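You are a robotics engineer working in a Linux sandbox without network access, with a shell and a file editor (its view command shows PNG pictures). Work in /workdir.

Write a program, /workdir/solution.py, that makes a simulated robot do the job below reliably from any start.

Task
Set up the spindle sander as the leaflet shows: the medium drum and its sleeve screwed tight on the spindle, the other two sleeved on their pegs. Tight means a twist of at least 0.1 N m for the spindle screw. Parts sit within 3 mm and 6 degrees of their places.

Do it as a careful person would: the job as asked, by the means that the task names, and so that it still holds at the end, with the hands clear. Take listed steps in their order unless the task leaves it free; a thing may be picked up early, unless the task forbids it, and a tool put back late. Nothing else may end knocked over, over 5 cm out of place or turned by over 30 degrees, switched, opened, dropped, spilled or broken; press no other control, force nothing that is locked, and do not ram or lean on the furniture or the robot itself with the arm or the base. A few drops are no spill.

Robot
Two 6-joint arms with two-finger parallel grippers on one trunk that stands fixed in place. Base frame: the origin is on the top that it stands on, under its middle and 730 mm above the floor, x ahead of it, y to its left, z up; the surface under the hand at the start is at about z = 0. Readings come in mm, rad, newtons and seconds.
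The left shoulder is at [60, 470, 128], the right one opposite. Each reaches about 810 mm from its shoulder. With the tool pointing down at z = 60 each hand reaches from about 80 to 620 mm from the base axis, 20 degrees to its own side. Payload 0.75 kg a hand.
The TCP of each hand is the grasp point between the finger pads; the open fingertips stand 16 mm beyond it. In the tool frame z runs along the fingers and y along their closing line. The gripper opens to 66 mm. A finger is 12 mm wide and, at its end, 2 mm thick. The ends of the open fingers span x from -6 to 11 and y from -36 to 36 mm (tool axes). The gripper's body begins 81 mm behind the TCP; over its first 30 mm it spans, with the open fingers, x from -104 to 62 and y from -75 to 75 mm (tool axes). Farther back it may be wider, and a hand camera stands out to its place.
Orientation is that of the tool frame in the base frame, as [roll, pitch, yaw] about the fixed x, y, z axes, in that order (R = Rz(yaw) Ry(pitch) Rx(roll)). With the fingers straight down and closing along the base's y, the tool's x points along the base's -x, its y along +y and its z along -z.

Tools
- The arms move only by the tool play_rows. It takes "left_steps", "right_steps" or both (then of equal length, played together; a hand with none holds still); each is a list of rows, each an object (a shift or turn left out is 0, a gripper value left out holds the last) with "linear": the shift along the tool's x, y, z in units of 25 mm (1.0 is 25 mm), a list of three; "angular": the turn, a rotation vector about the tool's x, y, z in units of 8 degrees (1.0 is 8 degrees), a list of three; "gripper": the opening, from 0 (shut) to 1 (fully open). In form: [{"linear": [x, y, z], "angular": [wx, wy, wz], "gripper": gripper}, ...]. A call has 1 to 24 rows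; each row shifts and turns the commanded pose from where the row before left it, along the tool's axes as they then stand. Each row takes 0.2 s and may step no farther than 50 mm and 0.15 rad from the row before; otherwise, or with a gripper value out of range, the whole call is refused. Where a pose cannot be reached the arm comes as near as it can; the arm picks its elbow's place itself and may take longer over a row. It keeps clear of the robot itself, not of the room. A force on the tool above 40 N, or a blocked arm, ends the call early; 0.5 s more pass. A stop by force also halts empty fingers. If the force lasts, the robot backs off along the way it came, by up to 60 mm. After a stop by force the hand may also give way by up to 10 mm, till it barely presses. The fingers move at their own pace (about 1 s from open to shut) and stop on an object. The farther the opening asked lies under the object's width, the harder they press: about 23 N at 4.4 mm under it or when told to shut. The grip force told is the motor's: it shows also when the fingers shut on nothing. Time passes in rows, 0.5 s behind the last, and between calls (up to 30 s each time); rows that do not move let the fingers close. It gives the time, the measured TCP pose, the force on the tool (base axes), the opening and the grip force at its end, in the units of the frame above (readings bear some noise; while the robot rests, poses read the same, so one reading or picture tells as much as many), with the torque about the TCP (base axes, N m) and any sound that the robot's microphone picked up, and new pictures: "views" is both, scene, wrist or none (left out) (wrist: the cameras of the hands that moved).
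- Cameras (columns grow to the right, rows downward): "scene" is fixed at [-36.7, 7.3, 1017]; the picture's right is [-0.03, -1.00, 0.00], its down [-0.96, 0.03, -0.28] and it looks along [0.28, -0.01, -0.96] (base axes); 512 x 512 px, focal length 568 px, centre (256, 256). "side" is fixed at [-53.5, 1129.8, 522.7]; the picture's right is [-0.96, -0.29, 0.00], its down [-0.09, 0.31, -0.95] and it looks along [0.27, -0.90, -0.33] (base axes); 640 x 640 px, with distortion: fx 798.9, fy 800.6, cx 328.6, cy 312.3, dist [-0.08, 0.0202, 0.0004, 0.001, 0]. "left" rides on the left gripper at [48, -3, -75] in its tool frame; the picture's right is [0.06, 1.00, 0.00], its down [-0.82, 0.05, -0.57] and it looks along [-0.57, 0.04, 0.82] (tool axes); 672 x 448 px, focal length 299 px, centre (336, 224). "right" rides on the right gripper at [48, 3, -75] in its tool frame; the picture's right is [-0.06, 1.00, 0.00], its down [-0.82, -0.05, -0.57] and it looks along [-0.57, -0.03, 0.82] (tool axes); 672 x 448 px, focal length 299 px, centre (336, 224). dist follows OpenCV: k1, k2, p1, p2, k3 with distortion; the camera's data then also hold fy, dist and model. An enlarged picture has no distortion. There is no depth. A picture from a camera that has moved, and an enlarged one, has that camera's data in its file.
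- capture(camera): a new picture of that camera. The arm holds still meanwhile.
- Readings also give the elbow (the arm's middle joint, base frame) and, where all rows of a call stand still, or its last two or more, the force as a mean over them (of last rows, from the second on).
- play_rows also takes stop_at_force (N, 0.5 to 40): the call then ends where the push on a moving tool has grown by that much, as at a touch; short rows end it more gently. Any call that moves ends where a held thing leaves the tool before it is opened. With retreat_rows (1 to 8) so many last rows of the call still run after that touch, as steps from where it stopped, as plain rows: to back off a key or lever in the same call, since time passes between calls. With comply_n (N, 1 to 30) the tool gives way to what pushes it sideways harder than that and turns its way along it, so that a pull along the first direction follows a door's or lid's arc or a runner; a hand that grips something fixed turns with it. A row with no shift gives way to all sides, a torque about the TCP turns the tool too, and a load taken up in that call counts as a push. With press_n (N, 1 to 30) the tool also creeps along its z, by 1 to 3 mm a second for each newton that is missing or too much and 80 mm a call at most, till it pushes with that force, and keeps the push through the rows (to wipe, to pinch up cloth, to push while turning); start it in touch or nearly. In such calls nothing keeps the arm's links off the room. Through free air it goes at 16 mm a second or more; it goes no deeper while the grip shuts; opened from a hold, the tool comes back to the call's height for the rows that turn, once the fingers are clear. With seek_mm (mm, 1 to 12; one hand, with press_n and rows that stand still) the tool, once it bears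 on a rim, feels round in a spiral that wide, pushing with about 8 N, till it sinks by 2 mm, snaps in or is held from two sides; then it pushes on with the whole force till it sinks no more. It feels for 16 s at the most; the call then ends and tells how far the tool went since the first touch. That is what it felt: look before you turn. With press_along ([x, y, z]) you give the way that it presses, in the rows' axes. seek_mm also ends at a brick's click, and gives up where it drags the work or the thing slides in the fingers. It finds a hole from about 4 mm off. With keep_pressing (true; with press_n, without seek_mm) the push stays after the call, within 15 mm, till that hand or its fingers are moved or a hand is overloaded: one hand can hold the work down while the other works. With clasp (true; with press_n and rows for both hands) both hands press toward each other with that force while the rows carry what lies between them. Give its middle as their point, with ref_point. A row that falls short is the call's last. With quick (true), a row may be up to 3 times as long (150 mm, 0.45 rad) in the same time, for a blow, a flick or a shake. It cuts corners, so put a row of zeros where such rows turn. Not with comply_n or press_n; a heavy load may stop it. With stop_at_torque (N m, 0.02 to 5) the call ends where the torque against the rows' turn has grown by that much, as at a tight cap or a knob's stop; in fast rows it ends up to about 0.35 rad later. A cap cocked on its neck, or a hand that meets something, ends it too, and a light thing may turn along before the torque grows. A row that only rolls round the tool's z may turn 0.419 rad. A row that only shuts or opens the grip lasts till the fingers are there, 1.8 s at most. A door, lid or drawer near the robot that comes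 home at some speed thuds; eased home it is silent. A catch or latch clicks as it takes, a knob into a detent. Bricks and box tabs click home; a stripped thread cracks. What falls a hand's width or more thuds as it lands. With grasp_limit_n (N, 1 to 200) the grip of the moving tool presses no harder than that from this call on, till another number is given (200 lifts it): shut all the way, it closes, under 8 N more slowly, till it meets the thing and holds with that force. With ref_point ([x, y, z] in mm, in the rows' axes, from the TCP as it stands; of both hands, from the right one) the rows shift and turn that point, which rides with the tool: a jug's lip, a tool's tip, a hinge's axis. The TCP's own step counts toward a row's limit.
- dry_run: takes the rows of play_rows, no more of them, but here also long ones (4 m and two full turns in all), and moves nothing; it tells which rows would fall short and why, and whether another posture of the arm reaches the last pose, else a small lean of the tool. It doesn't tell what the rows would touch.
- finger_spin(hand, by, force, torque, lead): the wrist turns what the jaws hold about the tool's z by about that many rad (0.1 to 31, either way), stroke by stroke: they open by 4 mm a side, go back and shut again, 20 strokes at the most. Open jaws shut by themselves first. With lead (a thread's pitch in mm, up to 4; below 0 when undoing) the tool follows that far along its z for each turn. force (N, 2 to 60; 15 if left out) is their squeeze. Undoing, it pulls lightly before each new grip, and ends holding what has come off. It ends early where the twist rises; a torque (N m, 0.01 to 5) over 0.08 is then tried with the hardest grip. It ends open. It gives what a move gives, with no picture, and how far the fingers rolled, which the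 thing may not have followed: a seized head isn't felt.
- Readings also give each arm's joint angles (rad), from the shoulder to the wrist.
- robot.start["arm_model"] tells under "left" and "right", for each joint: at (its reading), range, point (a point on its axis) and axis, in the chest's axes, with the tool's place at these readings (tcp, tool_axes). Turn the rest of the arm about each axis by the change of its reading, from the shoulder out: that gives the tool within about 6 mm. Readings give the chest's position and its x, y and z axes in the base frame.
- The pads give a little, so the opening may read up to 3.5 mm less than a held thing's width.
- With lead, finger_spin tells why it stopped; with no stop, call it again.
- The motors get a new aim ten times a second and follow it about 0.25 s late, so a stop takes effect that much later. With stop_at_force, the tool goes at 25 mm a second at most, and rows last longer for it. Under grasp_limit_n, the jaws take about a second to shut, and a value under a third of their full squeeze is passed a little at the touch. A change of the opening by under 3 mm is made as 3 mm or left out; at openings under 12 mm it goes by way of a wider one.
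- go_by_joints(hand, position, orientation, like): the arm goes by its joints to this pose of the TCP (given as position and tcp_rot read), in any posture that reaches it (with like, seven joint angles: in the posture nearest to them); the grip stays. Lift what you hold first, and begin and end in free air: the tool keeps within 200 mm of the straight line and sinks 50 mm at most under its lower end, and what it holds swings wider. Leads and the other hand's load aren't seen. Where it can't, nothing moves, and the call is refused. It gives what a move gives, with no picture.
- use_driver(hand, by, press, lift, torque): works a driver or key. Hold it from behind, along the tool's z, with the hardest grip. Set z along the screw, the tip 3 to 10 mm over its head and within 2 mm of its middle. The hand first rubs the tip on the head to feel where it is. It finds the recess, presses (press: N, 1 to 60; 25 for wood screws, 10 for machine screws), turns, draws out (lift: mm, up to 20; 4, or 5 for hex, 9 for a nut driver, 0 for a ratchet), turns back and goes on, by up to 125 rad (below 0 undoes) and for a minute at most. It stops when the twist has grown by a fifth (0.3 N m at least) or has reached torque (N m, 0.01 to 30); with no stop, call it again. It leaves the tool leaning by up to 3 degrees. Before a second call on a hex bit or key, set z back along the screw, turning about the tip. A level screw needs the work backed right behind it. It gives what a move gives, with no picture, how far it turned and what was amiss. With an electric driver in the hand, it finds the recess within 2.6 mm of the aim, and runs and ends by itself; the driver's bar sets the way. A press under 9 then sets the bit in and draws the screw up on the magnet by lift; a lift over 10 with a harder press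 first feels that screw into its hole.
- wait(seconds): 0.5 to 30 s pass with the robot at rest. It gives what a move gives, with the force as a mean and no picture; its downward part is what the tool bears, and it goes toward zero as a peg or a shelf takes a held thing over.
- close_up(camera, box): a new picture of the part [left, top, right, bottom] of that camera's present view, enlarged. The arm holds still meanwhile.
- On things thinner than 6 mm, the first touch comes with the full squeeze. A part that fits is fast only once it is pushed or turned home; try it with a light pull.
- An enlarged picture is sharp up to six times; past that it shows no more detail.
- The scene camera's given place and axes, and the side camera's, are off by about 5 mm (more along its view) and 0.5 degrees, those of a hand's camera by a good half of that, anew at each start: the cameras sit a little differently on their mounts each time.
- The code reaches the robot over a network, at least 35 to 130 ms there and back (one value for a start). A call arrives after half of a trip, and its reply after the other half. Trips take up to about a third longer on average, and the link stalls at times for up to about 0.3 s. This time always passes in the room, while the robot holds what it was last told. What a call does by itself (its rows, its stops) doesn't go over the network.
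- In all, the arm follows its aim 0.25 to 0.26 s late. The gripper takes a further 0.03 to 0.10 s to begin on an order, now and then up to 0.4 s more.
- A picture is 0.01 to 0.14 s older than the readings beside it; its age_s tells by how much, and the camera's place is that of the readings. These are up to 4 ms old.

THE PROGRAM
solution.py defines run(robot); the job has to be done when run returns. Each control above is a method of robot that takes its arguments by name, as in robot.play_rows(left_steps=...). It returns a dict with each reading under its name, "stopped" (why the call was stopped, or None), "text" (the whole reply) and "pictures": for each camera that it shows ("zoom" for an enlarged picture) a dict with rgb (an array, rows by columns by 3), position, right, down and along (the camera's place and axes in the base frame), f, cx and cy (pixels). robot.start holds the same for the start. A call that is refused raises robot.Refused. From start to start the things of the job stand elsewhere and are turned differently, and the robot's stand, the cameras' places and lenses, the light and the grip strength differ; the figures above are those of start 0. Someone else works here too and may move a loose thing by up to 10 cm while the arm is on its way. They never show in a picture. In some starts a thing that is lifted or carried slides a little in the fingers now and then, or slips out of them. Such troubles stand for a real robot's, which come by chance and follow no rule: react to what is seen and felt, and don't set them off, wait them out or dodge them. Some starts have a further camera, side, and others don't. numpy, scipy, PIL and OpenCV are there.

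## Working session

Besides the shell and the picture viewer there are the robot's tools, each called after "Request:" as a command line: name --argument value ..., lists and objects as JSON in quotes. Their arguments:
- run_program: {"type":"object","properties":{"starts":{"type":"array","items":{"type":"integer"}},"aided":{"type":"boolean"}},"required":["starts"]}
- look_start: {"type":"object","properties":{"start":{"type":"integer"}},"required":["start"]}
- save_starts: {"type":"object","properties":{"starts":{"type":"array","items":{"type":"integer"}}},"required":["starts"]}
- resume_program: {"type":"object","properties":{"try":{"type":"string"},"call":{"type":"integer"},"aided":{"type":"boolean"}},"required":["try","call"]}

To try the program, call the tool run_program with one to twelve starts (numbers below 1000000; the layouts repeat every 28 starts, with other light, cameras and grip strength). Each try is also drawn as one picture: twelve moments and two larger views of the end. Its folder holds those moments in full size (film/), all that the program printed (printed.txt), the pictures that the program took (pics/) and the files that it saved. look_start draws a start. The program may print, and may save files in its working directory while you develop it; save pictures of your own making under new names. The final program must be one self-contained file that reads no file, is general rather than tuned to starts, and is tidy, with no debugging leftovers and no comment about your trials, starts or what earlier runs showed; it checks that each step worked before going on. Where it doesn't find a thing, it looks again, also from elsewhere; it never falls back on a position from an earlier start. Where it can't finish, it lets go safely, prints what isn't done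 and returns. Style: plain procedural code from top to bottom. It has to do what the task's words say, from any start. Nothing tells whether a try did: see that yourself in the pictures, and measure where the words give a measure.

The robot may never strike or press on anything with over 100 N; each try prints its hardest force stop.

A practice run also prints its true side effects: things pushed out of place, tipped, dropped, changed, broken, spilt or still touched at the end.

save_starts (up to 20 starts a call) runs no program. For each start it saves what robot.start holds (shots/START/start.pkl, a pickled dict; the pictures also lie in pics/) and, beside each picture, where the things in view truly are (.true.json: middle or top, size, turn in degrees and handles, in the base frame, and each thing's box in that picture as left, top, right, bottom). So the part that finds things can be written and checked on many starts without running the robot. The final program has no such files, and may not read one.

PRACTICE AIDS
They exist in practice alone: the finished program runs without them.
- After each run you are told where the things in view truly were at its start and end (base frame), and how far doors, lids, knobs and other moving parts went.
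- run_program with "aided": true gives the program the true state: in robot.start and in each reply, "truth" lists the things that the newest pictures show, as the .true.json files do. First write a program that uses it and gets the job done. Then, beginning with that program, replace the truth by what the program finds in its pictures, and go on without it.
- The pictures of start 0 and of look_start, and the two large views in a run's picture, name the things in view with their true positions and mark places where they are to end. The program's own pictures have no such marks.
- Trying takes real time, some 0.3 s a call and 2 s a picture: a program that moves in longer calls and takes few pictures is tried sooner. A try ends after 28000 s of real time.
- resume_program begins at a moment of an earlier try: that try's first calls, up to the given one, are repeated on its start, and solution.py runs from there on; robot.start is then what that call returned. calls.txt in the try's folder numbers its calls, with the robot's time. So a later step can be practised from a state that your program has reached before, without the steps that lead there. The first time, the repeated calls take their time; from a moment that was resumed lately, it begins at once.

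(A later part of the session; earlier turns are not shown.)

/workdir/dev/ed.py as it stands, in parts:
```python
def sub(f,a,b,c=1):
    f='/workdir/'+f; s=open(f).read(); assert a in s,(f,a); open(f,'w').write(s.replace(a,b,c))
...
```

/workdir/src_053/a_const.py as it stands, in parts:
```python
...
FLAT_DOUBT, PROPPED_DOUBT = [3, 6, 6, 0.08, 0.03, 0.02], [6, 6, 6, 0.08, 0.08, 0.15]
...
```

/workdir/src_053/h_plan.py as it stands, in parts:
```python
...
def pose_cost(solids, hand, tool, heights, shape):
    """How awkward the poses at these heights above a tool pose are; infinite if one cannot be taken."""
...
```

View /workdir/v/m.png

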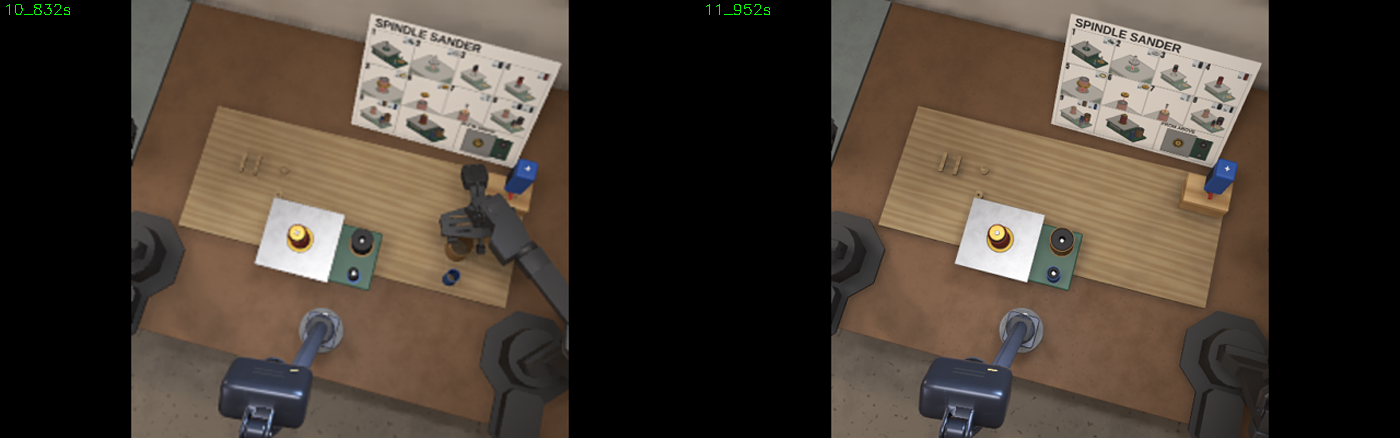

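```bash
cd /workdir && diff -r src src_053 && echo same; python3 dev/lint.py 2>/dev/null | head -30; cat src/j_driver.py
```

```text
same
long 846 219 log('travel', hand, round(np.abs(chosen[1] - first).max(), 2
long 910 291 log('  sander', show('sander', pic, [(pose, outline, True)] 
long 922 142 if share < .85: log('  mount', show('mount', bare, [(pose, l
long 970 181 if len(views) in (5, 10): log('  calib', (found.x * doubt)[:
long 1057 242 log('  part', name, show('part', pic, [(invert(pic.view) @ p
long 1099 209 log('  post', name, show('post', pic, [(top, outline, True)]
long 1128 245 log('  held', name, show('held', pic, [(pose, DBG.outline, F
long 1547 206 if sought: log('  scores', sought, *[np.r_[c[0] * 100, middl
long 1548 130 log('survey', DBG.t, *['%s %s' % (n, np.r_[middle_of(n, p), 
long 1864 192 log('  over', show('over', pic, [(invert(pic.view) @ (expect
long 1899 160 log('plan', name, round(plan.cost, 1), plan.arm.hand, round(
long 2028 140 if attempt >= 0: over = held_on(arm, sander, name); log(' ho
long 2035 152 if sander is not None: over = held_on(arm, sander, name); lo
long 2055 137 over = held_on(arm, sander, name); log(' down', round(short,
long 2078 184 log('  driver', show('driver', pic, [(pose, outline, False)]
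long 2121 252 log('  head', show('head', pic, [(head, head_outline, True),
long 2135 169 log('  socket', show('socket', pic, [(pose, outline, True), 
long 2229 124 return [(1.1, flat[0], FLAT_DOUBT), (0.93, flat[1], FLAT_DOU
long 2253 268 log('  sight', show('sight', pic, [(invert(pic.view) @ cell.
long 2271 122 cost += pose_cost(solids, arm.hand, cell.driver @ grasp, (0,
long 2346 152 log('plan driver', round(plan.cost, 1), plan.arm.hand, plan.
long 2374 135 if cell.driver is not None: log('===== driver', attempt, car
long 2493 190 log('  search', show('search', pic, [(invert(pic.view) @ bes
long 2569 142 im = cv2.resize(np.clip(255 * (pic.rgb / 255.) ** 0.75, 0, 2
long 2573 180 cv2.circle(im, (int(((u[0] + .5) * scale - .5) * 16), int(((
long 2589 173 pickle.dump(('bench', Record(f=pic.f, centre=pic.centre, vie
long 2594 128 cv2.imwrite('d%03d_%s.jpg' % (DBG.n, tag.replace(' ', '_')),
long 2597 214 pickle.dump((tag, Record(f=pic.f, centre=pic.centre, view=pi
long 2613 184 pickle.dump((cell.robot.n, Record(**{**vars(cell), 'robot': 
unused ['run']


# ---------------------------------------------------------------- tightening the screw

def fit_driver(pic, guess, lowest, reach):
    """The driver's pose in the camera's frame, searched within reach pixels, or None."""
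    guess = guess @ frame(origin=DRIVER.grip * UP)
    scales = 1 + np.linspace(-1, 1, 5) * reach / 400
    tilts = np.linspace(-1, 1, 3) * 0.07 if reach < 40 else np.linspace(-1, 1, 5) * 0.16
    for patched in (True, False):
        outline = handle_outline(lowest, patched)
        starts = [slide_outline(pic, variants(guess @ nudge([0, 0, z, 0, tilt, 0]), np.zeros(3), scales), outline,
                                reach, False) for z in (-10, 0, 10) for tilt in tilts]
        pose, share, _ = max((fit_outline(pic, start, outline, [3, 3, 3, 0.03, 0.04, 0.04], (8, 6, 4, 3, 2), False)
                              for start in [guess, *starts]), key=lambda found: found[1])
        log('  driver', show('driver', pic, [(pose, outline, False)]), patched, round(share, 2), (invert(guess) @ pose)[:3, 3], turn_vector((invert(guess) @ pose)[:3, :3]) / DEG)  #DBG
        if share > 0.7:
            return pose @ frame(origin=-DRIVER.grip * UP)
    return None


def measure_driver(arm, lowest=0):
    """Measures how the driver sits in the fingers. Returns whether it was seen there."""
    pic = snap(arm)
    for reach in (10, 60):
        pose = fit_driver(pic, invert(arm.mount) @ arm.grasp, lowest, reach)
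        if pose is not None:
            arm.grasp = arm.mount @ pose
            return holding(arm, 'driver')
    return False


def look_past_driver(arm, place, radius):
    pic = snap(arm, place, radius)
    pic.held = 'driver', invert(arm.mount) @ arm.grasp
    return pic


def find_head(arm, expected, reach):
    """The pose of the screw head's top, searched within reach mm by way of the disc under it, or None."""
    screw, disc = PARTS['screw'], PARTS['clamp disc']

    def disc_outline(eye):
        edges = part_edges('clamp disc', eye)
        return edges[np.hypot(edges[:, 0], edges[:, 1]) > disc.r - 2]

    def head_outline(eye):
        return screw_edges(eye + screw.h * UP, False) - np.r_[screw.h * UP, 0, 0, 0]

    pic = look_past_driver(arm, carry(expected, -8 * UP), disc.r + 4 + reach)
    guess = invert(pic.view) @ expected @ frame(origin=-(disc.h + 7) * UP)
    starts = [slide_outline(pic, [pose], disc_outline, int((reach + 2) * pic.f / guess[2, 3]))
              for pose in variants(guess, np.zeros(3), (0.97, 0.985, 1, 1.015, 1.03))]
    below, share, _ = max((fit_outline(pic, start, disc_outline, [3, 3, 4, 0.003, 0.003, 0.001]) for start in starts),
                          key=lambda found: found[1])
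    head, head_share, _ = max((fit_outline(pic, below @ frame(origin=(disc.h + height) * UP), head_outline,
                                           [0.3, 0.3, 2, 0.002, 0.002, 0.001], (4, 3, 2)) for height in (4, 6, 8, 10)),
                              key=lambda found: found[1])
    log('  head', show('head', pic, [(head, head_outline, True), (below, disc_outline, True), (pic.held[1], driver_edges, False)]), round(share, 2), round(head_share, 2), (invert(below) @ head)[:3, 3], (invert(expected) @ pic.view @ head)[:3, 3])  #DBG
    return pic.view @ head if share > 0.4 and head_share > 0.5 else None


def find_socket(arm, expected, reach):
    """The pose of the mouth of the driver's hole in its block, searched within reach mm, or None."""
    def outline(eye):
        return np.vstack([rectangle_edges([0, 0, 0], BLOCK_HALF[::-1], 4), circle_edges([0, 0, 0], SOCKET_RADIUS, 60)])

    pic = look_past_driver(arm, expected[:3, 3], 50 + reach)
    guess = invert(pic.view) @ expected
    starts = variants(guess, np.zeros(3), turns=[(0, 0, a * DEG) for a in (-6, -3, 0, 3, 6)])
    guess = slide_outline(pic, starts, outline, int((reach + 2) * pic.f / guess[2, 3]))
    pose, share, _ = fit_outline(pic, guess, outline, [3, 3, 3, 0.003, 0.003, 0.04])
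    log('  socket', show('socket', pic, [(pose, outline, True), (pic.held[1], driver_edges, False)]), round(share, 2), (invert(expected) @ pic.view @ pose)[:3, 3])  #DBG
    return pic.view @ pose if share > 0.45 else None


def aim_driver(cell, arm, find, target, leeway):
    """Brings the driver's tip just over a target. Returns the target's pose as last seen, or None."""
    solids, shape, axis = solids_of(cell, arm), hand_shape(2 * DRIVER.r), target[:3, 2]
    headings = HEADINGS if find is find_head else [0]
    tools = [target @ frame(about_z(heading)) @ invert(arm.grasp) for heading in headings]
    tool = min(tools, key=lambda tool: pose_cost(solids, arm.hand, tool, (-15, 15, 45), shape))
    if not travel(cell, arm, shifted(tool, 45 * axis)):
        return None
    for height, gain, reach in [(28, 0.9, 16), (14, 0.8, 5)] + [(5, 0.6, 2)] * 10:
        come_down(arm, tool_for(arm, shifted(target, height * axis)), gain)
        target = find(arm, target, reach) if measure_driver(arm) else None
        if target is None:
            return None
        over = invert(target) @ tool_now(arm) @ arm.grasp
        log(' tip', over[:3, 3], over[:2, 2] / DEG, arm.force)  #DBG
        if height < 10 and np.hypot(*over[:2, 3]) < leeway:
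            return target
        leeway += 0.05
    return None


def in_block(cell):
    return cell.driver is not None and cell.driver[2, 2] > 0.9


def grip_driver(cell, arm, driver, lowest):
    """Shuts the fingers on the driver at that pose and lifts it. They let go again if it is not between them."""
    set_opening(arm, 0, grasp_limit_n=DRIVER.squeeze)
    arm.grasp = invert(tool_now(arm)) @ driver
    log('  width', round(arm.width - 2 * DRIVER.r, 1))  #DBG
    if measure_driver(arm, lowest) or not in_block(cell) and holding(arm, 'driver'):
        arm.held, cell.driver = 'driver', None
        rise(arm, SOCKET_DEPTH + 36, step=8)
        measure_driver(arm)
    else:
        leave_driver(cell, arm)


def leave_driver(cell, arm):
    set_opening(arm, FULL_OPENING)
    arm.held = None
    go_straight(arm, shifted(tool_aimed(arm), 12 * cell.driver[:3, 0] + 90 * UP), 10)


def draw_driver(cell, arm):
    """Takes the driver out of its block by its sides, so that the camera sees its tip."""
    grasp = grasp_pose('driver', DRIVER_LEAN)
    backed = shifted(grasp, [14, 0, 0])
    if not bring_hand(cell, arm, shifted(cell.driver @ backed, (headroom(arm.hand, cell.driver @ backed) + 5) * UP)):
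        return
    for height, reach in ((85, 100), (60, 20)):
        come_down(arm, shifted(cell.driver @ backed, height * UP), 0.9)
        pic = snap(arm)
        pose = fit_driver(pic, invert(pic.view) @ cell.driver, SOCKET_DEPTH, reach)
        if pose is None:
            return
        driver = pic.view @ pose
        cell.stand = cell.driver = frame(swing(driver[:3, 2], UP) @ driver[:3, :3], driver[:3, 3])
    if go_straight(arm, shifted(driver @ grasp, 8 * UP), 8):
        go_straight(arm, shifted(driver @ grasp, 0.7 * miss_of(arm, tool_aimed(arm), DRIVER.pad)), 4)
        log('  at driver', miss_of(arm, driver @ grasp, DRIVER.pad) @ driver[:3, :3], arm.force)  #DBG
        grip_driver(cell, arm, driver, SOCKET_DEPTH)
    else:
        leave_driver(cell, arm)


def search_driver(cell):
    """Looks for the driver with the scene camera, then with the hands' cameras."""
    survey(cell, 'driver')
    for place in [cell.sander[:3, 3], *carry(cell.board, [(x, y, 0) for x, y in ROUND_BOARD])]:
        arm, view = viewpoint(cell, place) if cell.driver is None else (None, None)
        if view is not None and bring_hand(cell, arm, view):
            cell.driver = spot_driver(cell, snap(arm))


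def fallen_stances(cell):
    """Poses of the fallen driver's grip that look alike to the scene camera, lying flat or propped up.

    They come in groups, each with how usual it is and its leeway.
    """
    def lying(axis, place, roll=0):
        return frame(about_z(np.arctan2(axis[1], axis[0])) @ about_y(np.arccos(axis[2])) @ about_z(np.pi + roll), place)

    scene, axis = Record(view=shifted(cell.camera.view, cell.scene_shift)), cell.driver[:3, 2]
    ray = unit(carry(cell.driver, DRIVER.grip * UP) - scene.view[:3, 3])
    flat = [[lying(about_z(a * DEG) @ unit(axis * [end, end, 0]), handle_place(cell, scene, ray))
             for a in range(-12, 13, 3)] for end in (1, -1)]
    slopes = [turn(slope * DEG * unit(np.cross(ray, axis))) @ axis for slope in range(-60, 61, 6)]
    propped = [lying(slope, at_level(scene, ray, level), roll * DEG) for slope in slopes if abs(slope[2]) < 0.85
               for level in range(21, 150, 12) for roll in (-30, 0, 30)]
    return [(1.1, flat[0], FLAT_DOUBT), (0.93, flat[1], FLAT_DOUBT), *((1, propped[i::9], PROPPED_DOUBT) for i in range(9))]


def match_fallen(cell, pic):
    """The fallen driver's pose as a hand's camera shows it, or None. A hidden or end-on outline counts for less."""
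    likeness, outline, found = likeness_of('blue', tints(pic, 0.5)), handle_outline(0, False), []
    for usual, guesses, doubt in fallen_stances(cell):
        pose, share = match(pic, guesses, outline, 40, doubt)
        eye, driver = carry(invert(pose), pic.view[:3, 3]), pose @ frame(origin=-DRIVER.grip * UP)
        shown = len(visible_edges(pic, invert(pic.view) @ pose, outline)) / len(outline(eye))
        sureness = np.minimum([handle_colour(pic, likeness, driver) / 0.22, np.hypot(*unit(eye)[:2]) / 0.6], 1).prod()
        found.append((usual * share * shown ** 0.3 * sureness, driver))
    score, driver = max(found, key=lambda choice: choice[0])
    DBG.found = found  #DBG
    return driver if score > 0.55 else spot_driver(cell, pic)


def sight_driver(cell):
    """Corrects the fallen driver's pose from a hand's camera."""
    arm, view = viewpoint(cell, carry(cell.driver, HANDLE_LOW * UP))
    if view is not None and bring_hand(cell, arm, view):
        pic = snap(arm)
        pose = match_fallen(cell, pic)
        cell.driver = cell.driver if pose is None else pose
        log('  sight', show('sight', pic, [(invert(pic.view) @ cell.driver @ frame(origin=DRIVER.grip * UP), handle_outline(0, False), False)]), round(max(f[0] for f in DBG.found), 2), carry(cell.driver, DRIVER.grip * UP), cell.driver[:3, 2], cell.driver[:3, 0])  #DBG


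def fallen_grasp(level, lean, turned, raised=0, roll=0):
    """The tool's pose in the frame of the fallen driver, with the camera toward its tip or turned round."""
    place = frame(about_z(roll * DEG) @ turn([turned * np.pi, 0, 0]), [raised, 0, level])
    return place @ shifted(grasp_pose('driver', DRIVER_LEAN + lean * DEG), -DRIVER.grip * UP)


def plan_lift(cell, solids):
    """The cheapest way to pick the fallen driver up; the cost is infinite if there is none."""
    plans = []
    for arm, opening in product(cell.arms, (FULL_OPENING, DRIVER_OPENING)):
        shape = hand_shape(opening)
        for level, lean, turned, raised in product(range(-20, 31, 10), range(-56, 43, 14), (0, 1), (0, 8, 15)):
            grasp = fallen_grasp(DRIVER_BALANCE + level, lean, turned, raised)
            fit = arm.hand == DRIVER_HAND and abs(lean) < 20 and not raised and not turned and level > -15
            cost = abs(level) / 8 + raised / 5 + abs(lean) / 20 + AWKWARD * (not fit) + (FULL_OPENING - opening) / 6
            cost += pose_cost(solids, arm.hand, cell.driver @ grasp, (0, 30, 70), shape) - 4 * (cell.driver @ grasp)[2, 2]
            plans.append(Record(cost=cost, arm=arm, grasp=grasp, opening=opening, fit=fit, pull=None))
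    return min(plans, key=lambda plan: plan.cost)


def free_pulls(cell, solids):
    """The shifts that best draw the fallen driver, tip first, to where its handle has room, each with its cost."""
    levels = np.linspace(0, DRIVER.h, 12)
    line, handle = carry(cell.driver, np.outer(levels, UP)), levels > NOSE_LOW
    heading, found = np.arctan2(-cell.driver[1, 2], -cell.driver[0, 2]), []
    for bend, length in product(range(-90, 91, 15), (50, 90, 130)):
        pull = about_z(heading + bend * DEG) @ [length, 0, 15]
        room = np.array([distances(solids, line + share * pull)[2:] - np.where(handle, DRIVER.r, SHAFT_RADIUS)
                         for share in np.linspace(0, 1, 6)])
        outside = np.abs(carry(invert(cell.board), line[handle] + pull)[:, :2]) - BOARD_HALF
        if (room.min(2) > np.minimum(room[0].min(1), 0) - 5).all():
            cost = (50 - min(room[-1][:, handle].min(), 50)) / 4 + np.clip(outside.max() + 20, 0, 40) / 10
            found.append((cost + abs(bend) / 30 + length / 100, pull))
    return sorted(found, key=lambda choice: choice[0])[:8]


def plan_pull(cell, solids):
    """The cheapest way to draw the fallen driver into the open by its shaft."""
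    shape, plans = hand_shape(SHAFT_OPENING), [Record(cost=np.inf)]
    for (cost, pull), arm in product(free_pulls(cell, solids), cell.arms):
        for level, lean, turned, roll in product((30, 50, 70), (-42, -14, 14), (0, 1), (-25, 0, 25)):
            grasp = fallen_grasp(level, lean, turned, roll=roll)
            way = [pose_cost(solids, arm.hand, shifted(cell.driver @ grasp, share * pull), (0, 70), shape)
                   for share in (0, 0.5, 1)]
            plans.append(Record(cost=2 * AWKWARD + cost + max(way) + (abs(roll) + 70 - level) / 20 - turned,
                                arm=arm, grasp=grasp, opening=SHAFT_OPENING, pull=pull))
    return min(plans, key=lambda plan: plan.cost)


def driver_rest(cell, arm):
    """The pose in which to lay the held driver down so that it can be taken up for work."""
    solids, shape, grasp = solids_of(cell), hand_shape(FULL_OPENING), fallen_grasp(DRIVER_BALANCE, 0, 0)
    rests = [rest @ frame(origin=(DRIVER.h / 2 - DRIVER_BALANCE) * UP) for spot in free_spots(cell, solids, 'driver')
             for _, rest in rests_at('driver', spot, True)]
    return min(rests, default=None, key=lambda rest: rest_cost(solids, arm.hand, 'driver', arm.grasp, rest)
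               + min(pose_cost(solids, DRIVER_HAND, rest @ grasp, (0, 30, 70), shape), 3 * AWKWARD)
               + np.linalg.norm(carry(rest, DRIVER_BALANCE * UP) - DRIVER_REST_NEAR) / 100)


def reach_fallen(cell, plan):
    """Guides the open fingers round the fallen driver. Returns whether they got there."""
    arm, tool = plan.arm, cell.driver @ plan.grasp
    if not bring_hand(cell, arm, shifted(tool, max(headroom(arm.hand, tool), 70) * UP)):
        return False
    for height, reach in ((70, 39), (45, 15)):
        come_down(arm, shifted(tool, height * way_out(tool)), 0.9)
        pic = snap(arm)
        pose = fit_driver(pic, invert(pic.view) @ cell.driver, 0, reach)
        cell.driver = cell.driver if pose is None else pic.view @ pose
        tool = cell.driver @ plan.grasp
    set_opening(arm, plan.opening)
    for attempt in range(3):
        come_down(arm, shifted(tool, 40 * way_out(tool)))
        if abs(miss_of(arm, tool, DRIVER.pad) @ tool[:3, 1]) < 2:
            break
    short = sink(arm, tool, DRIVER.pad, way_out(tool))
    log('  at driver', miss_of(arm, tool, DRIVER.pad) @ cell.driver[:3, :3], arm.force)  #DBG
    return short < 12


def lift_driver(cell):
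    """Picks the fallen driver up, draws it into the open or clears the way to it. Returns False if none can be done.

    If it can only be taken in a grasp that is unfit for work, it is laid down in a better place.
    """
    sight_driver(cell)
    solids = solids_of(Record(**{**vars(cell), 'driver': None}))
    plan = plan_lift(cell, solids)
    if plan.cost > 2.5 * AWKWARD:
        plan = min(plan, plan_pull(cell, solids), key=lambda plan: plan.cost)
    log('plan driver', round(plan.cost, 1), plan.arm.hand, plan.opening, plan.pull, plan.grasp[:3, 3], plan.grasp[:3, 2], plan.grasp[1, 1], DBG.t)  #DBG
    if plan.cost == np.inf:
        return clear_round(cell, carry(cell.driver, DRIVER_BALANCE * UP))
    arm, tool = plan.arm, cell.driver @ plan.grasp
    reached = reach_fallen(cell, plan)
    if reached and plan.pull is None:
        grip_driver(cell, arm, cell.driver, 0)
    elif reached:
        set_opening(arm, 0, grasp_limit_n=DRIVER.squeeze)
        log('  shaft', arm.width)  #DBG
        go_straight(arm, shifted(tool_aimed(arm), plan.pull), 5, stop_at_force=20)
        set_opening(arm, plan.opening)
    if not arm.held:
        shun(cell, arm, tool)
        rise(arm, 80)
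    elif not plan.fit or abs(lean_of(arm.grasp) - DRIVER_LEAN) > 21 * DEG:
        put_down(cell, arm, driver_rest(cell, arm))
    return True


def fetch_driver(cell, arm):
    """Gets the driver into the hand from its block or from where it has fallen. Returns whether the hand holds it."""
    for attempt in range(7):
        if still_held(arm):
            return True
        if not in_block(cell) or attempt > 1:
            rise(arm, 60)
            search_driver(cell)
        if cell.driver is not None: log('===== driver', attempt, carry(cell.driver, DRIVER.grip * UP), cell.driver[:3, 2], DBG.t)  #DBG
        if in_block(cell):
            draw_driver(cell, arm)
        elif cell.driver is None and attempt > 0 or cell.driver is not None and not lift_driver(cell):
            break
    return still_held(arm)


def press_driver(arm, head, force):
    """Presses the driver on the screw, which makes it run, while it gets on. Returns whether its clutch let go."""
    depths = [-np.inf] * 2
    for spell in range(6):
        take_readings(arm, arm.robot.play_rows(**{arm.hand + '_steps': [{}] * 20}, press_n=force,
                                               press_along=(-arm.grasp[:3, 2]).tolist()))
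        tip = carry(invert(head) @ tool_now(arm), arm.grasp[:3, 3])
        log(' press', tip, arm.force, arm.torque, arm.heard, DBG.t)  #DBG
        depths.append(-tip[2])
        if 'click' in arm.heard or arm.stopped or depths[-1] < depths[-3] + 0.6 or np.linalg.norm(tip) > 28:
            break
    return 'click' in arm.heard


def drive_screw(cell, arm, force):
    """Runs the screw home and draws the driver off it. Returns whether the clutch let go on the seated screw."""
    expected = seat_pose(cell.sander, 'screw') @ frame(origin=(PARTS['screw'].h + 4) * UP)
    head = aim_driver(cell, arm, find_head, expected, 0.7)
    if head is None:
        return False
    axis = head[:3, 2]
    sink(arm, tool_for(arm, shifted(head, -2 * axis)), arm.grasp[:3, 3], axis)
    slack = arm.torque @ axis
    clicked = press_driver(arm, head, force)
    for step in range(5):
        if arm.torque @ axis > slack + 0.12:
            go_straight(arm, tool_aimed(arm) @ arm.grasp @ frame(about_z(DEG)) @ invert(arm.grasp), 8)
            log(' unwind', round(slack, 2), arm.torque, arm.heard)  #DBG
    for step in range(12):
        if carry(invert(head) @ tool_now(arm), arm.grasp[:3, 3])[2] < 22:
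            go_straight(arm, shifted(tool_aimed(arm), 15 * axis), 8)
    settle(arm, arm.q)
    log(' settled', (arm.q - arm.aim) / DEG, DBG.t)  #DBG
    return clicked


def return_driver(cell, arm):
    """Sets the driver back into its block. Returns whether it stands there."""
    mouth = aim_driver(cell, arm, find_socket, cell.stand @ frame(origin=SOCKET_DEPTH * UP), 1.0)
    if mouth is None:
        return False
    cell.stand, tip = mouth @ frame(origin=-SOCKET_DEPTH * UP), arm.grasp[:3, 3]
    if sink(arm, tool_for(arm, shifted(mouth, -12 * UP)), tip) < 6:
        go_straight(arm, tool_for(arm, shifted(cell.stand, 6 * UP)), 5, stop_at_force=20)
        sink(arm, tool_for(arm, cell.stand), tip)
    log(' returned', carry(invert(cell.stand) @ tool_now(arm), tip), arm.force)  #DBG
    if measure_driver(arm, SOCKET_DEPTH) and carry(invert(cell.stand) @ tool_now(arm), arm.grasp[:3, 3])[2] < 15:
        cell.driver = cell.stand
        leave_driver(cell, arm)
        return True
    rise(arm, SOCKET_DEPTH + 20)
    return False


def tighten(cell):
    """Tightens the screw with the driver and puts that back. Returns whether the screw is tight."""
    arm, tight = cell.arms[HANDS.index(DRIVER_HAND)], False
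    for attempt in range(5):
        if tight or not fetch_driver(cell, arm):
            break
        tight = drive_screw(cell, arm, DRIVER_PRESS + attempt)
    for attempt in range(5):
        if in_block(cell) or not fetch_driver(cell, arm) or return_driver(cell, arm):
            break
    if arm.held:
        put_down(cell, arm)
    if not in_block(cell):
        print('Not done: the screwdriver is not back in its block.')
    return tight
```

```bash
cd /workdir && python3 - <<'E'
import sys; sys.path.insert(0,'dev')
from ed import sub
sub('j_driver.py', """    return [(1.1, flat[0], FLAT_DOUBT), (0.93, flat[1], FLAT_DOUBT), *((1, propped[i::9], PROPPED_DOUBT) for i in range(9))]
""", """    return [(1.1, flat[0], FLAT_DOUBT), (0.93, flat[1], FLAT_DOUBT),
            *((1, propped[i::9], PROPPED_DOUBT) for i in range(9))]
""")
sub('j_driver.py', """            cost += pose_cost(solids, arm.hand, cell.driver @ grasp, (0, 30, 70), shape) - 4 * (cell.driver @ grasp)[2, 2]
""", """            tool = cell.driver @ grasp
            cost += pose_cost(solids, arm.hand, tool, (0, 30, 70), shape) - 4 * tool[2, 2]
""")
E
git diff --stat 2>/dev/null; diff -r src src_053; grep -n "=====" runs/053_start205/log.txt | head -50; cat src/i_work.py src/k_job.py
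```

```text
43:===== washer 0 95.4
72:===== medium drum 0 158.1
79:===== medium drum 1 180.9
120:===== medium sleeve 0 258.7
153:===== throat ring 0 313.6
186:===== clamp disc 0 377.5
222:===== screw 0 456.0
234:===== screw 1 496.4
246:===== screw 2 520.5
259:===== screw 3 552.8
270:===== screw 4 573.5
283:===== screw 5 611.0
294:===== screw 6 640.6
305:===== screw 7 662.9
316:===== screw 8 683.7
327:===== screw 9 711.6
340:===== screw 10 738.5
352:===== screw 11 767.5
370:===== screw 12 818.8
412:===== driver 0 [ 439.7  -308.26  196.  ] [0. 0. 1.] 893.0
467:===== large drum 0 999.7
503:===== small drum 0 1053.8
514:===== small drum 1 1090.0
525:===== small drum 2 1126.1
544:===== small drum 3 1184.9
574:===== large sleeve 0 1234.4
608:===== small sleeve 0 1282.3


# ---------------------------------------------------------------- picking and fitting

def miss_of(arm, goal, point):
    """The way from a point of the tool to where the goal pose has it."""
    return carry(goal, point) - carry(tool_now(arm), point)


def sink(arm, goal, point, axis=UP, push=5):
    """Lowers the tool along an axis to a pose or till it pushes with that force. Returns how far it stays short."""
    free = arm.force @ axis
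    beyond = max(-2.5, (goal - tool_aimed(arm))[:3, 3] @ axis)
    for step in range(10):
        if not go_straight(arm, shifted(goal, -beyond * axis), 6):
            break
        short = -miss_of(arm, goal, point) @ axis
        log('   sink', round(beyond, 1), round(short, 1), arm.force)  #DBG
        if short < 0.7 or arm.force @ axis - free > push or beyond > 12:
            break
        lag = arm.aim - arm.trim - arm.q
        arm.trim = arm.trim + 0.35 * np.clip(lag, -0.012, 0.012) * [0, 1, 0, 0, 0, 0]
        beyond += np.clip(0.4 * short, 1, 3)
    return -miss_of(arm, goal, point) @ axis


def rise(arm, height, axis=UP, step=12):
    """Lifts the tool along an axis, as far as the arm reaches. Returns whether the move ran to its end."""
    tool = tool_aimed(arm)
    return go_straight(arm, shifted(tool, min(height, max(headroom(arm.hand, tool, axis), 10)) * axis), step)


def holding(arm, name):
    if name == 'screw':
        return SHANK_RADIUS < arm.width < PARTS[name].h + 3
    return -5 < arm.width - 2 * THINGS[name].r < 2


def still_held(arm):
    """Whether the hand still holds what it took. If that has slipped out, the hand counts as empty."""
    if arm.held and not holding(arm, arm.held):
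        print(f'The {arm.held} slipped out of the fingers.')
        arm.held = None
    return arm.held is not None


def shift_of(name, old, new):
    """How far a part's ends have moved between two poses."""
    ends = [[0, 0, 0], [0, 0, max(PARTS[name].h, PARTS[name].r)]]
    a, b = carry(old, ends), carry(new, ends)
    return min(np.linalg.norm(a - other, axis=1).max() for other in ([b, b[::-1]] if PARTS[name].h > 30 else [b]))


def look_over(cell, arm, name):
    """Updates the map from a hand's camera. Returns how far things round the named part stood off it, or None."""
    part, seen = PARTS[name], spot_parts(cell, snap(arm), loose_names(cell), 0.45)
    expected = seen.pop(name, cell.parts[name])
    pose = find_part(arm, name, expected, 12, 0.7)
    if pose is None:
        pic = snap(arm, middle_of(name, expected), np.hypot(part.r, part.h / 2) + 45)
        on_sander = foot_level(name, expected) > BOARD_TOP + 11
        pose = spot_parts(cell, pic, [name], 0.25, name if on_sander else None).get(name)
        log('  over', show('over', pic, [(invert(pic.view) @ (expected if pose is None else pose), lambda e: part_edges(name, e), True)]), np.sort([c[0] for c in DBG.choices])[::-1][:3])  #DBG
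    if pose is not None:
        seen[name] = pose
    log('  shifts', {n: round(shift_of(n, cell.parts[n], p)) for n, p in seen.items() if n in cell.parts})  #DBG
    shifts = [shift_of(other, cell.parts[other], pose) if other in cell.parts else np.inf
              for other, pose in seen.items() if np.linalg.norm(pose[:3, 3] - expected[:3, 3]) < 130]
    cell.parts.update(seen)
    return max(shifts) if name in seen else None


def viewpoint(cell, place):
    """The arm and the tool's pose from which a camera looks down on a place most easily. The pose may be None."""
    solids, shape, choices = solids_of(cell), hand_shape(FULL_OPENING), []
    for arm in cell.arms:
        for heading in heading_from(arm.hand, place) + np.arange(-90, 91, 30) * DEG:
            for slant in np.array([12, 25, 38, 50]) * DEG:
                tool = camera_over(arm, place, heading, slant, 250)
                choices.append((pose_cost(solids, arm.hand, tool, (-25, 0), shape) + 2 * slant, arm, tool))
    cost, arm, tool = min(choices, key=lambda choice: choice[0])
    return arm, tool if cost < np.inf else None


def bring_hand(cell, arm, tool):
    """Parks the other arm and takes this one's open hand to a pose. Returns whether it got there."""
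    for other in cell.arms:
        if other is not arm:
            park(cell, other)
    return travel(cell, arm, tool, FULL_OPENING)


def approach(cell, name, away_from):
    """Brings a hand over a part. Returns the plan for it, or None if the part is not where the map has it."""
    for attempt in range(5):
        plan = plan_move(cell, name, away_from)
        if plan.cost < np.inf:
            log('plan', name, round(plan.cost, 1), plan.arm.hand, round(plan.lean / DEG), DBG.t, '' if plan.rest is None else plan.rest[:3, 2:].T.ravel())  #DBG
            arm, view = plan.arm, look_pose(solids_of(cell, but=name), plan.arm.hand, plan.tool)
        else:
            log('no plan', name)  #DBG
            arm, view = viewpoint(cell, middle_of(name, cell.parts[name]))
            if view is None or attempt:
                break
        if not bring_hand(cell, arm, view):
            shun(cell, arm, plan.tool if plan.cost < np.inf else view)
            continue
        shift = look_over(cell, arm, name)
        if shift is None:
            return None
        if shift < 7 and plan.cost < np.inf:
            break
    return plan


def reach_for(arm, name, pose, tool):
    """Guides the open fingers round a part. Returns its pose as last seen, or None if they did not get there."""
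    part, way = PARTS[name], way_out(tool)
    top = carry(pose, [[0, 0, 0], [0, 0, part.h]])[:, 2].max() + part.r * np.hypot(*pose[:2, 2])
    hover = top + 9 - tip_level(tool)
    grasp, leeway = invert(pose) @ tool, [1.0, 2.0] if name == 'screw' else [2.0, min(2.0, 31.2 - part.r)]
    set_opening(arm, opening_for(name))
    for height, reach in ((hover + 25, 9), (hover, 4)):
        if not come_down(arm, shifted(tool, min(height, headroom(arm.hand, tool, way)) * way), 0.9):
            return None
        pose = find_part(arm, name, pose, reach)
        if pose is None:
            return None
        tool = off_the_ground(name, pose, pose @ grasp)
    for attempt in range(6):
        miss = miss_of(arm, tool, part.pad)
        log('  pick miss', np.array([miss @ np.cross(way, tool[:3, 1]), miss @ tool[:3, 1], miss @ way + hover]))  #DBG
        if abs(miss @ tool[:3, 1]) < leeway[1] and abs(miss @ np.cross(way, tool[:3, 1])) < leeway[0]:
            break
        if not come_down(arm, shifted(tool, hover * way)):
            return None
    short = sink(arm, tool, part.pad, way)
    log('  at grasp', miss_of(arm, tool, part.pad), arm.force, DBG.t)  #DBG
    return pose if short < 3 else None


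def pick(cell, arm, name, pose, tool):
    """Takes a part with the planned grasp. Returns whether the hand holds it, lifted."""
    pose = reach_for(arm, name, pose, tool)
    if pose is not None:
        set_opening(arm, 0, grasp_limit_n=PARTS[name].squeeze)
        log('  width', round(arm.width - 2 * PARTS[name].r, 1), DBG.reply[arm.hand + '_gripper_force'])  #DBG
        if holding(arm, name):
            arm.held, arm.grasp = name, invert(tool_now(arm)) @ pose
            if abs(arm.grasp[1, 2]) < 0.2:
                arm.grasp = frame(about_y(np.arctan2(arm.grasp[0, 2], arm.grasp[2, 2])), arm.grasp[:3, 3] * [1, 0, 1])
            del cell.parts[name]
            rise(arm, 100, pose[:3, 2] if pose[2, 2] > 0.99 else UP)
            if still_held(arm):
                return True
        set_opening(arm, opening_for(name))
    shun(cell, arm, tool)
    rise(arm, 80, way_out(tool))
    return False


def put_down(cell, arm, rest=None):
    """Sets the held part down in that pose or, failing that, wherever is easiest, and lets it go."""
    name = arm.held
    if name in PARTS and holding(arm, name) and abs(arm.grasp[1, 2]) < 0.3:
        measure_grasp(arm)
    for attempt in range(4):
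        solids = solids_of(cell)
        if not still_held(arm):
            break
        if rest is None or rest_cost(solids, arm.hand, name, arm.grasp, rest) == np.inf:
            rest = easiest_rest(cell, solids, arm.hand, name, arm.grasp)
        tool = off_the_ground(name, rest, rest @ invert(arm.grasp))
        log('put down', name, rest[:3, 3], rest[:3, 2], rest_cost(solids, arm.hand, name, arm.grasp, rest))  #DBG
        if travel(cell, arm, shifted(tool, 50 * UP)) and come_down(arm, shifted(tool, 12 * UP), 0.9):
            sink(arm, shifted(tool, -3 * UP), THINGS[name].pad, push=4)
            rest = shifted(rest, (tool_now(arm) @ arm.grasp - rest)[:3, 3] * [1, 1, 0])
            if name in PARTS:
                cell.parts[name] = rest
            else:
                cell.driver = rest
            break
        shun(cell, arm, tool)
        rise(arm, 40)
        rest = None
    arm.held = None
    set_opening(arm, opening_for(name))
    rise(arm, 100)


def tool_for(arm, seat):
    """The tool's pose that puts the held part on a seat while turning it as little as can be."""
    axes = tool_aimed(arm)[:3, :3] @ arm.grasp[:3, :3]
    return frame(swing(axes[:, 2], seat[:3, 2]) @ axes, seat[:3, 3]) @ invert(arm.grasp)


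def sight(cell, arm, sander, reach, entered=False):
    """The sander's pose from a new picture; None if that is unclear or the held part has turned or gone."""
    pic, axis = snap(arm), arm.grasp[:3, 2]
    if not holding(arm, arm.held):
        return None
    if entered and arm.held.endswith('sleeve'):
        known = top_unmoved(arm, pic)
    else:
        known = grasp_unchanged(arm, pic) or measure_grasp(arm)
    if not known or angle_between(axis, arm.grasp[:3, 2]) > 8 * DEG:
        return None
    pic.held = arm.held, invert(arm.mount) @ arm.grasp
    return find_sander(cell, pic, sander, reach)


def held_on(arm, sander, name):
    """The held part's pose over its seat, with heights counted as on the sander."""
    return invert(seat_pose(sander, name, 0)) @ tool_now(arm) @ arm.grasp


def enter(cell, arm, name):
    """Guides the held part's lower end over its post. Returns the sander's pose as last seen, or None on failure."""
    part, sander = PARTS[name], cell.sander
    for attempt, (height, gain, reach) in enumerate([(20, 1.0, 24), (9, 0.8, 6)] + [(4.5, 0.6, 0)] * 14, -2):
        if not come_down(arm, tool_for(arm, seat_pose(sander, name, part.entry + height)), gain):
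            return None
        sander = sight(cell, arm, sander, reach)
        if sander is None:
            return None
        miss = np.hypot(*held_on(arm, sander, name)[:2, 3])
        if attempt >= 0: over = held_on(arm, sander, name); log(' hover', over[:3, 3] - part.entry * UP, over[:2, 2] / DEG, arm.force)  #DBG
        if attempt > 1 and miss > 8:
            return None
        if attempt >= 0 and miss < 0.7 + 0.05 * attempt:
            level = max(release_level(name, arm.grasp), part.entry - 6)
            sink(arm, tool_for(arm, seat_pose(sander, name, level)), arm.grasp[:3, 3], sander[:3, 2])
            sander = sight(cell, arm, sander, 0, entered=True)
            if sander is not None: over = held_on(arm, sander, name); log(' entered', over[:3, 3] - part.entry * UP, over[:2, 2] / DEG, arm.force)  #DBG
            if sander is None or held_on(arm, sander, name)[2, 3] < min(level + 3.2, part.entry - 0.5):
                return sander
    return None


def fit_on(cell, arm, name, seat):
    """Carries the held part to a pose on its seat and lets it go there. Returns whether it got that far."""
    part, axis = PARTS[name], cell.sander[:3, 2]
    above = shifted(seat, (part.entry + 35 - release_level(name, arm.grasp)) * axis) @ invert(arm.grasp)
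    sander = enter(cell, arm, name) if travel(cell, arm, above) else None
    if sander is None:
        return False
    level = release_level(name, arm.grasp)
    goal, free = tool_for(arm, seat_pose(sander, name, level)), arm.force @ axis
    if held_on(arm, sander, name)[2, 3] > level + 10:
        if not go_straight(arm, shifted(goal, 6 * axis), 5, stop_at_force=18) or arm.force @ axis > free + 6.5:
            log('JAM', free, arm.force)  #DBG
            return False
    short = sink(arm, goal, arm.grasp[:3, 3], axis)
    over = held_on(arm, sander, name); log(' down', round(short, 1), over[:3, 3] - part.seat[2] * UP, over[:2, 2] / DEG, arm.force)  #DBG
    if short > 8:
        return False
    set_opening(arm, 2 * part.r + 6)
    arm.held = None
    tip = carry(invert(sander) @ tool_now(arm), FINGER_TIP)
    rise(arm, max(part.entry, part.seat[2] + part.h) + 25 - tip[2], axis)
    return True


# ---------------------------------------------------------------- the job

def new_cell(robot):
    """What is known of the bench. Till it is mapped, things are taken to stand in its middle."""
    board = frame(origin=BENCH_MIDDLE + BOARD_TOP * UP)
    return Record(robot=robot, arms=[new_arm(robot, hand) for hand in HANDS], mapped=False,
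                  camera=as_picture(robot.start['pictures']['scene']), scene_shift=np.zeros(3),
                  board=board, sander=shifted(board, -SANDER_FOOT * UP), stand=stand_on(board), driver=None,
                  leaflet=None, parts={}, fitted=[], shunned=[], misses={name: [] for name in PARTS})


def check_seat(cell, arm, name):
    """Looks whether a part rests on its seat and notes where it is. Returns whether it does."""
    pose, height = find_on_post(cell, arm, name)
    if -SEATED < height < SEATED + (SCREW_LOOSE if name == 'screw' else 2 * (PARTS[name].h > 30)):
        cell.fitted.append(name)
        cell.parts.pop(name, None)
    elif pose is not None:
        cell.parts.setdefault(name, pose)
    return name in cell.fitted


def search(cell, name):
    """Looks for a part with the scene camera, then with the hands' cameras. Returns whether it was found."""
    survey(cell, name)
    if name in cell.parts:
        offset = middle_of(name, invert(seat_pose(cell.sander, name)) @ cell.parts[name])
        if np.hypot(*offset[:2]) > 25:
            return True
    seat = carry(cell.sander, [*PARTS[name].seat[:2], 0])
    beside = sorted(carry(cell.sander, [(x, y, SANDER_FOOT) for x, y in BESIDE_SANDER]), key=lambda place: -place[0])
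    for place in [seat, *beside, *carry(cell.board, [(x, y, 0) for x, y in ROUND_BOARD])]:
        arm, view = viewpoint(cell, place)
        if view is not None and bring_hand(cell, arm, view):
            if place is seat and check_seat(cell, arm, name):
                return True
            if name not in cell.parts:
                pic = snap(arm, place, 120 if place is seat else 0)
                cell.parts.update(spot_parts(cell, pic, [name], 0.22, name))
                best = max(DBG.choices, key=lambda c: c[0], default=(0, 0, np.eye(4)))  #DBG
                log('  search', show('search', pic, [(invert(pic.view) @ best[2], lambda e: part_edges(name, e), True)]), place.round(), np.sort([c[0] for c in DBG.choices])[::-1][:3])  #DBG
        if name in cell.parts:
            return True
    return False


def move(cell, name, away_from=None):
    """Takes a part one move on: to its seat or to a better place. Returns False if there is no way to take it."""
    plan = approach(cell, name, away_from)
    if plan is None:
        cell.misses[name].append(middle_of(name, cell.parts.pop(name)))
        return True
    if plan.cost == np.inf:
        return False
    arm = plan.arm
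    if not pick(cell, arm, name, plan.pose, plan.tool):
        return True
    for attempt in range(3 if plan.rest is None else 0):
        measure_grasp(arm)
        cost, seat = best_seat(cell, solids_of(cell), arm, name, arm.grasp)
        if cost == np.inf or all(abs(lean_of(arm.grasp) - usual) > 6 * DEG for usual, _ in fitting_leans(name)):
            break
        if fit_on(cell, arm, name, seat):
            check_seat(cell, arm, name)
            return True
        if not holding(arm, name):
            break
        shun(cell, arm, seat @ invert(arm.grasp))
        rise(arm, max(PARTS[name].entry + 35 - held_on(arm, cell.sander, name)[2, 3], 20), cell.sander[:3, 2])
        if attempt == 1:
            survey(cell)
    put_down(cell, arm, plan.rest)
    return True


def clear_round(cell, place, but=None):
    """Moves away one of the parts that stand close to a place. Returns False if none can be."""
    gaps = {name: np.linalg.norm(middle_of(name, pose) - place) for name, pose in cell.parts.items() if name != but}
    return any(move(cell, name, place) for name in sorted(gaps, key=gaps.get)[:2] if gaps[name] < 130)


def install(cell, name):
    """Gets a part from wherever it is onto its seat. Returns whether it rests there."""
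    dead_ends = 0
    for attempt in range(18):
        log('=====', name, attempt, DBG.t)  #DBG
        if name not in cell.parts and not (search(cell, name) or search(cell, name)):
            break
        if not (name in cell.fitted or move(cell, name) or clear_round(cell, middle_of(name, cell.parts[name]), name)):
            dead_ends += 1
            del cell.parts[name]
        if name in cell.fitted or dead_ends > 3:
            break
    return name in cell.fitted


def run(robot):
    cell = new_cell(robot)
    steps = [*list(PARTS)[:6], 'tighten', *list(PARTS)[6:]]
    cell, steps = dev_start(cell, steps)  #DBG
    try:
        ready = any(survey(cell) and calibrate(cell) for attempt in range(3))
        dump(cell, 'ready')  #DBG
        while ready and steps and (tighten(cell) if steps[0] == 'tighten' else install(cell, steps[0])):
            dump(cell, steps[0])  #DBG
            steps.pop(0)
    except robot.Refused as refusal:
        print('A move was refused:', refusal)
    for arm in cell.arms:
        if arm.held:
            put_down(cell, arm)
        park(cell, arm)
    print('Not done: ' + ', '.join(steps) if steps else 'The sander is set up.')Traceback (most recent call last):
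  File "<stdin>", line 3, in <module>
  File "/workdir/dev/ed.py", line 2, in sub
    f='/workdir/'+f; s=open(f).read(); assert a in s,(f,a); open(f,'w').write(s.replace(a,b,c))
                       ~~~~^^^
FileNotFoundError: [Errno 2] No such file or directory: '/workdir/j_driver.py'
```

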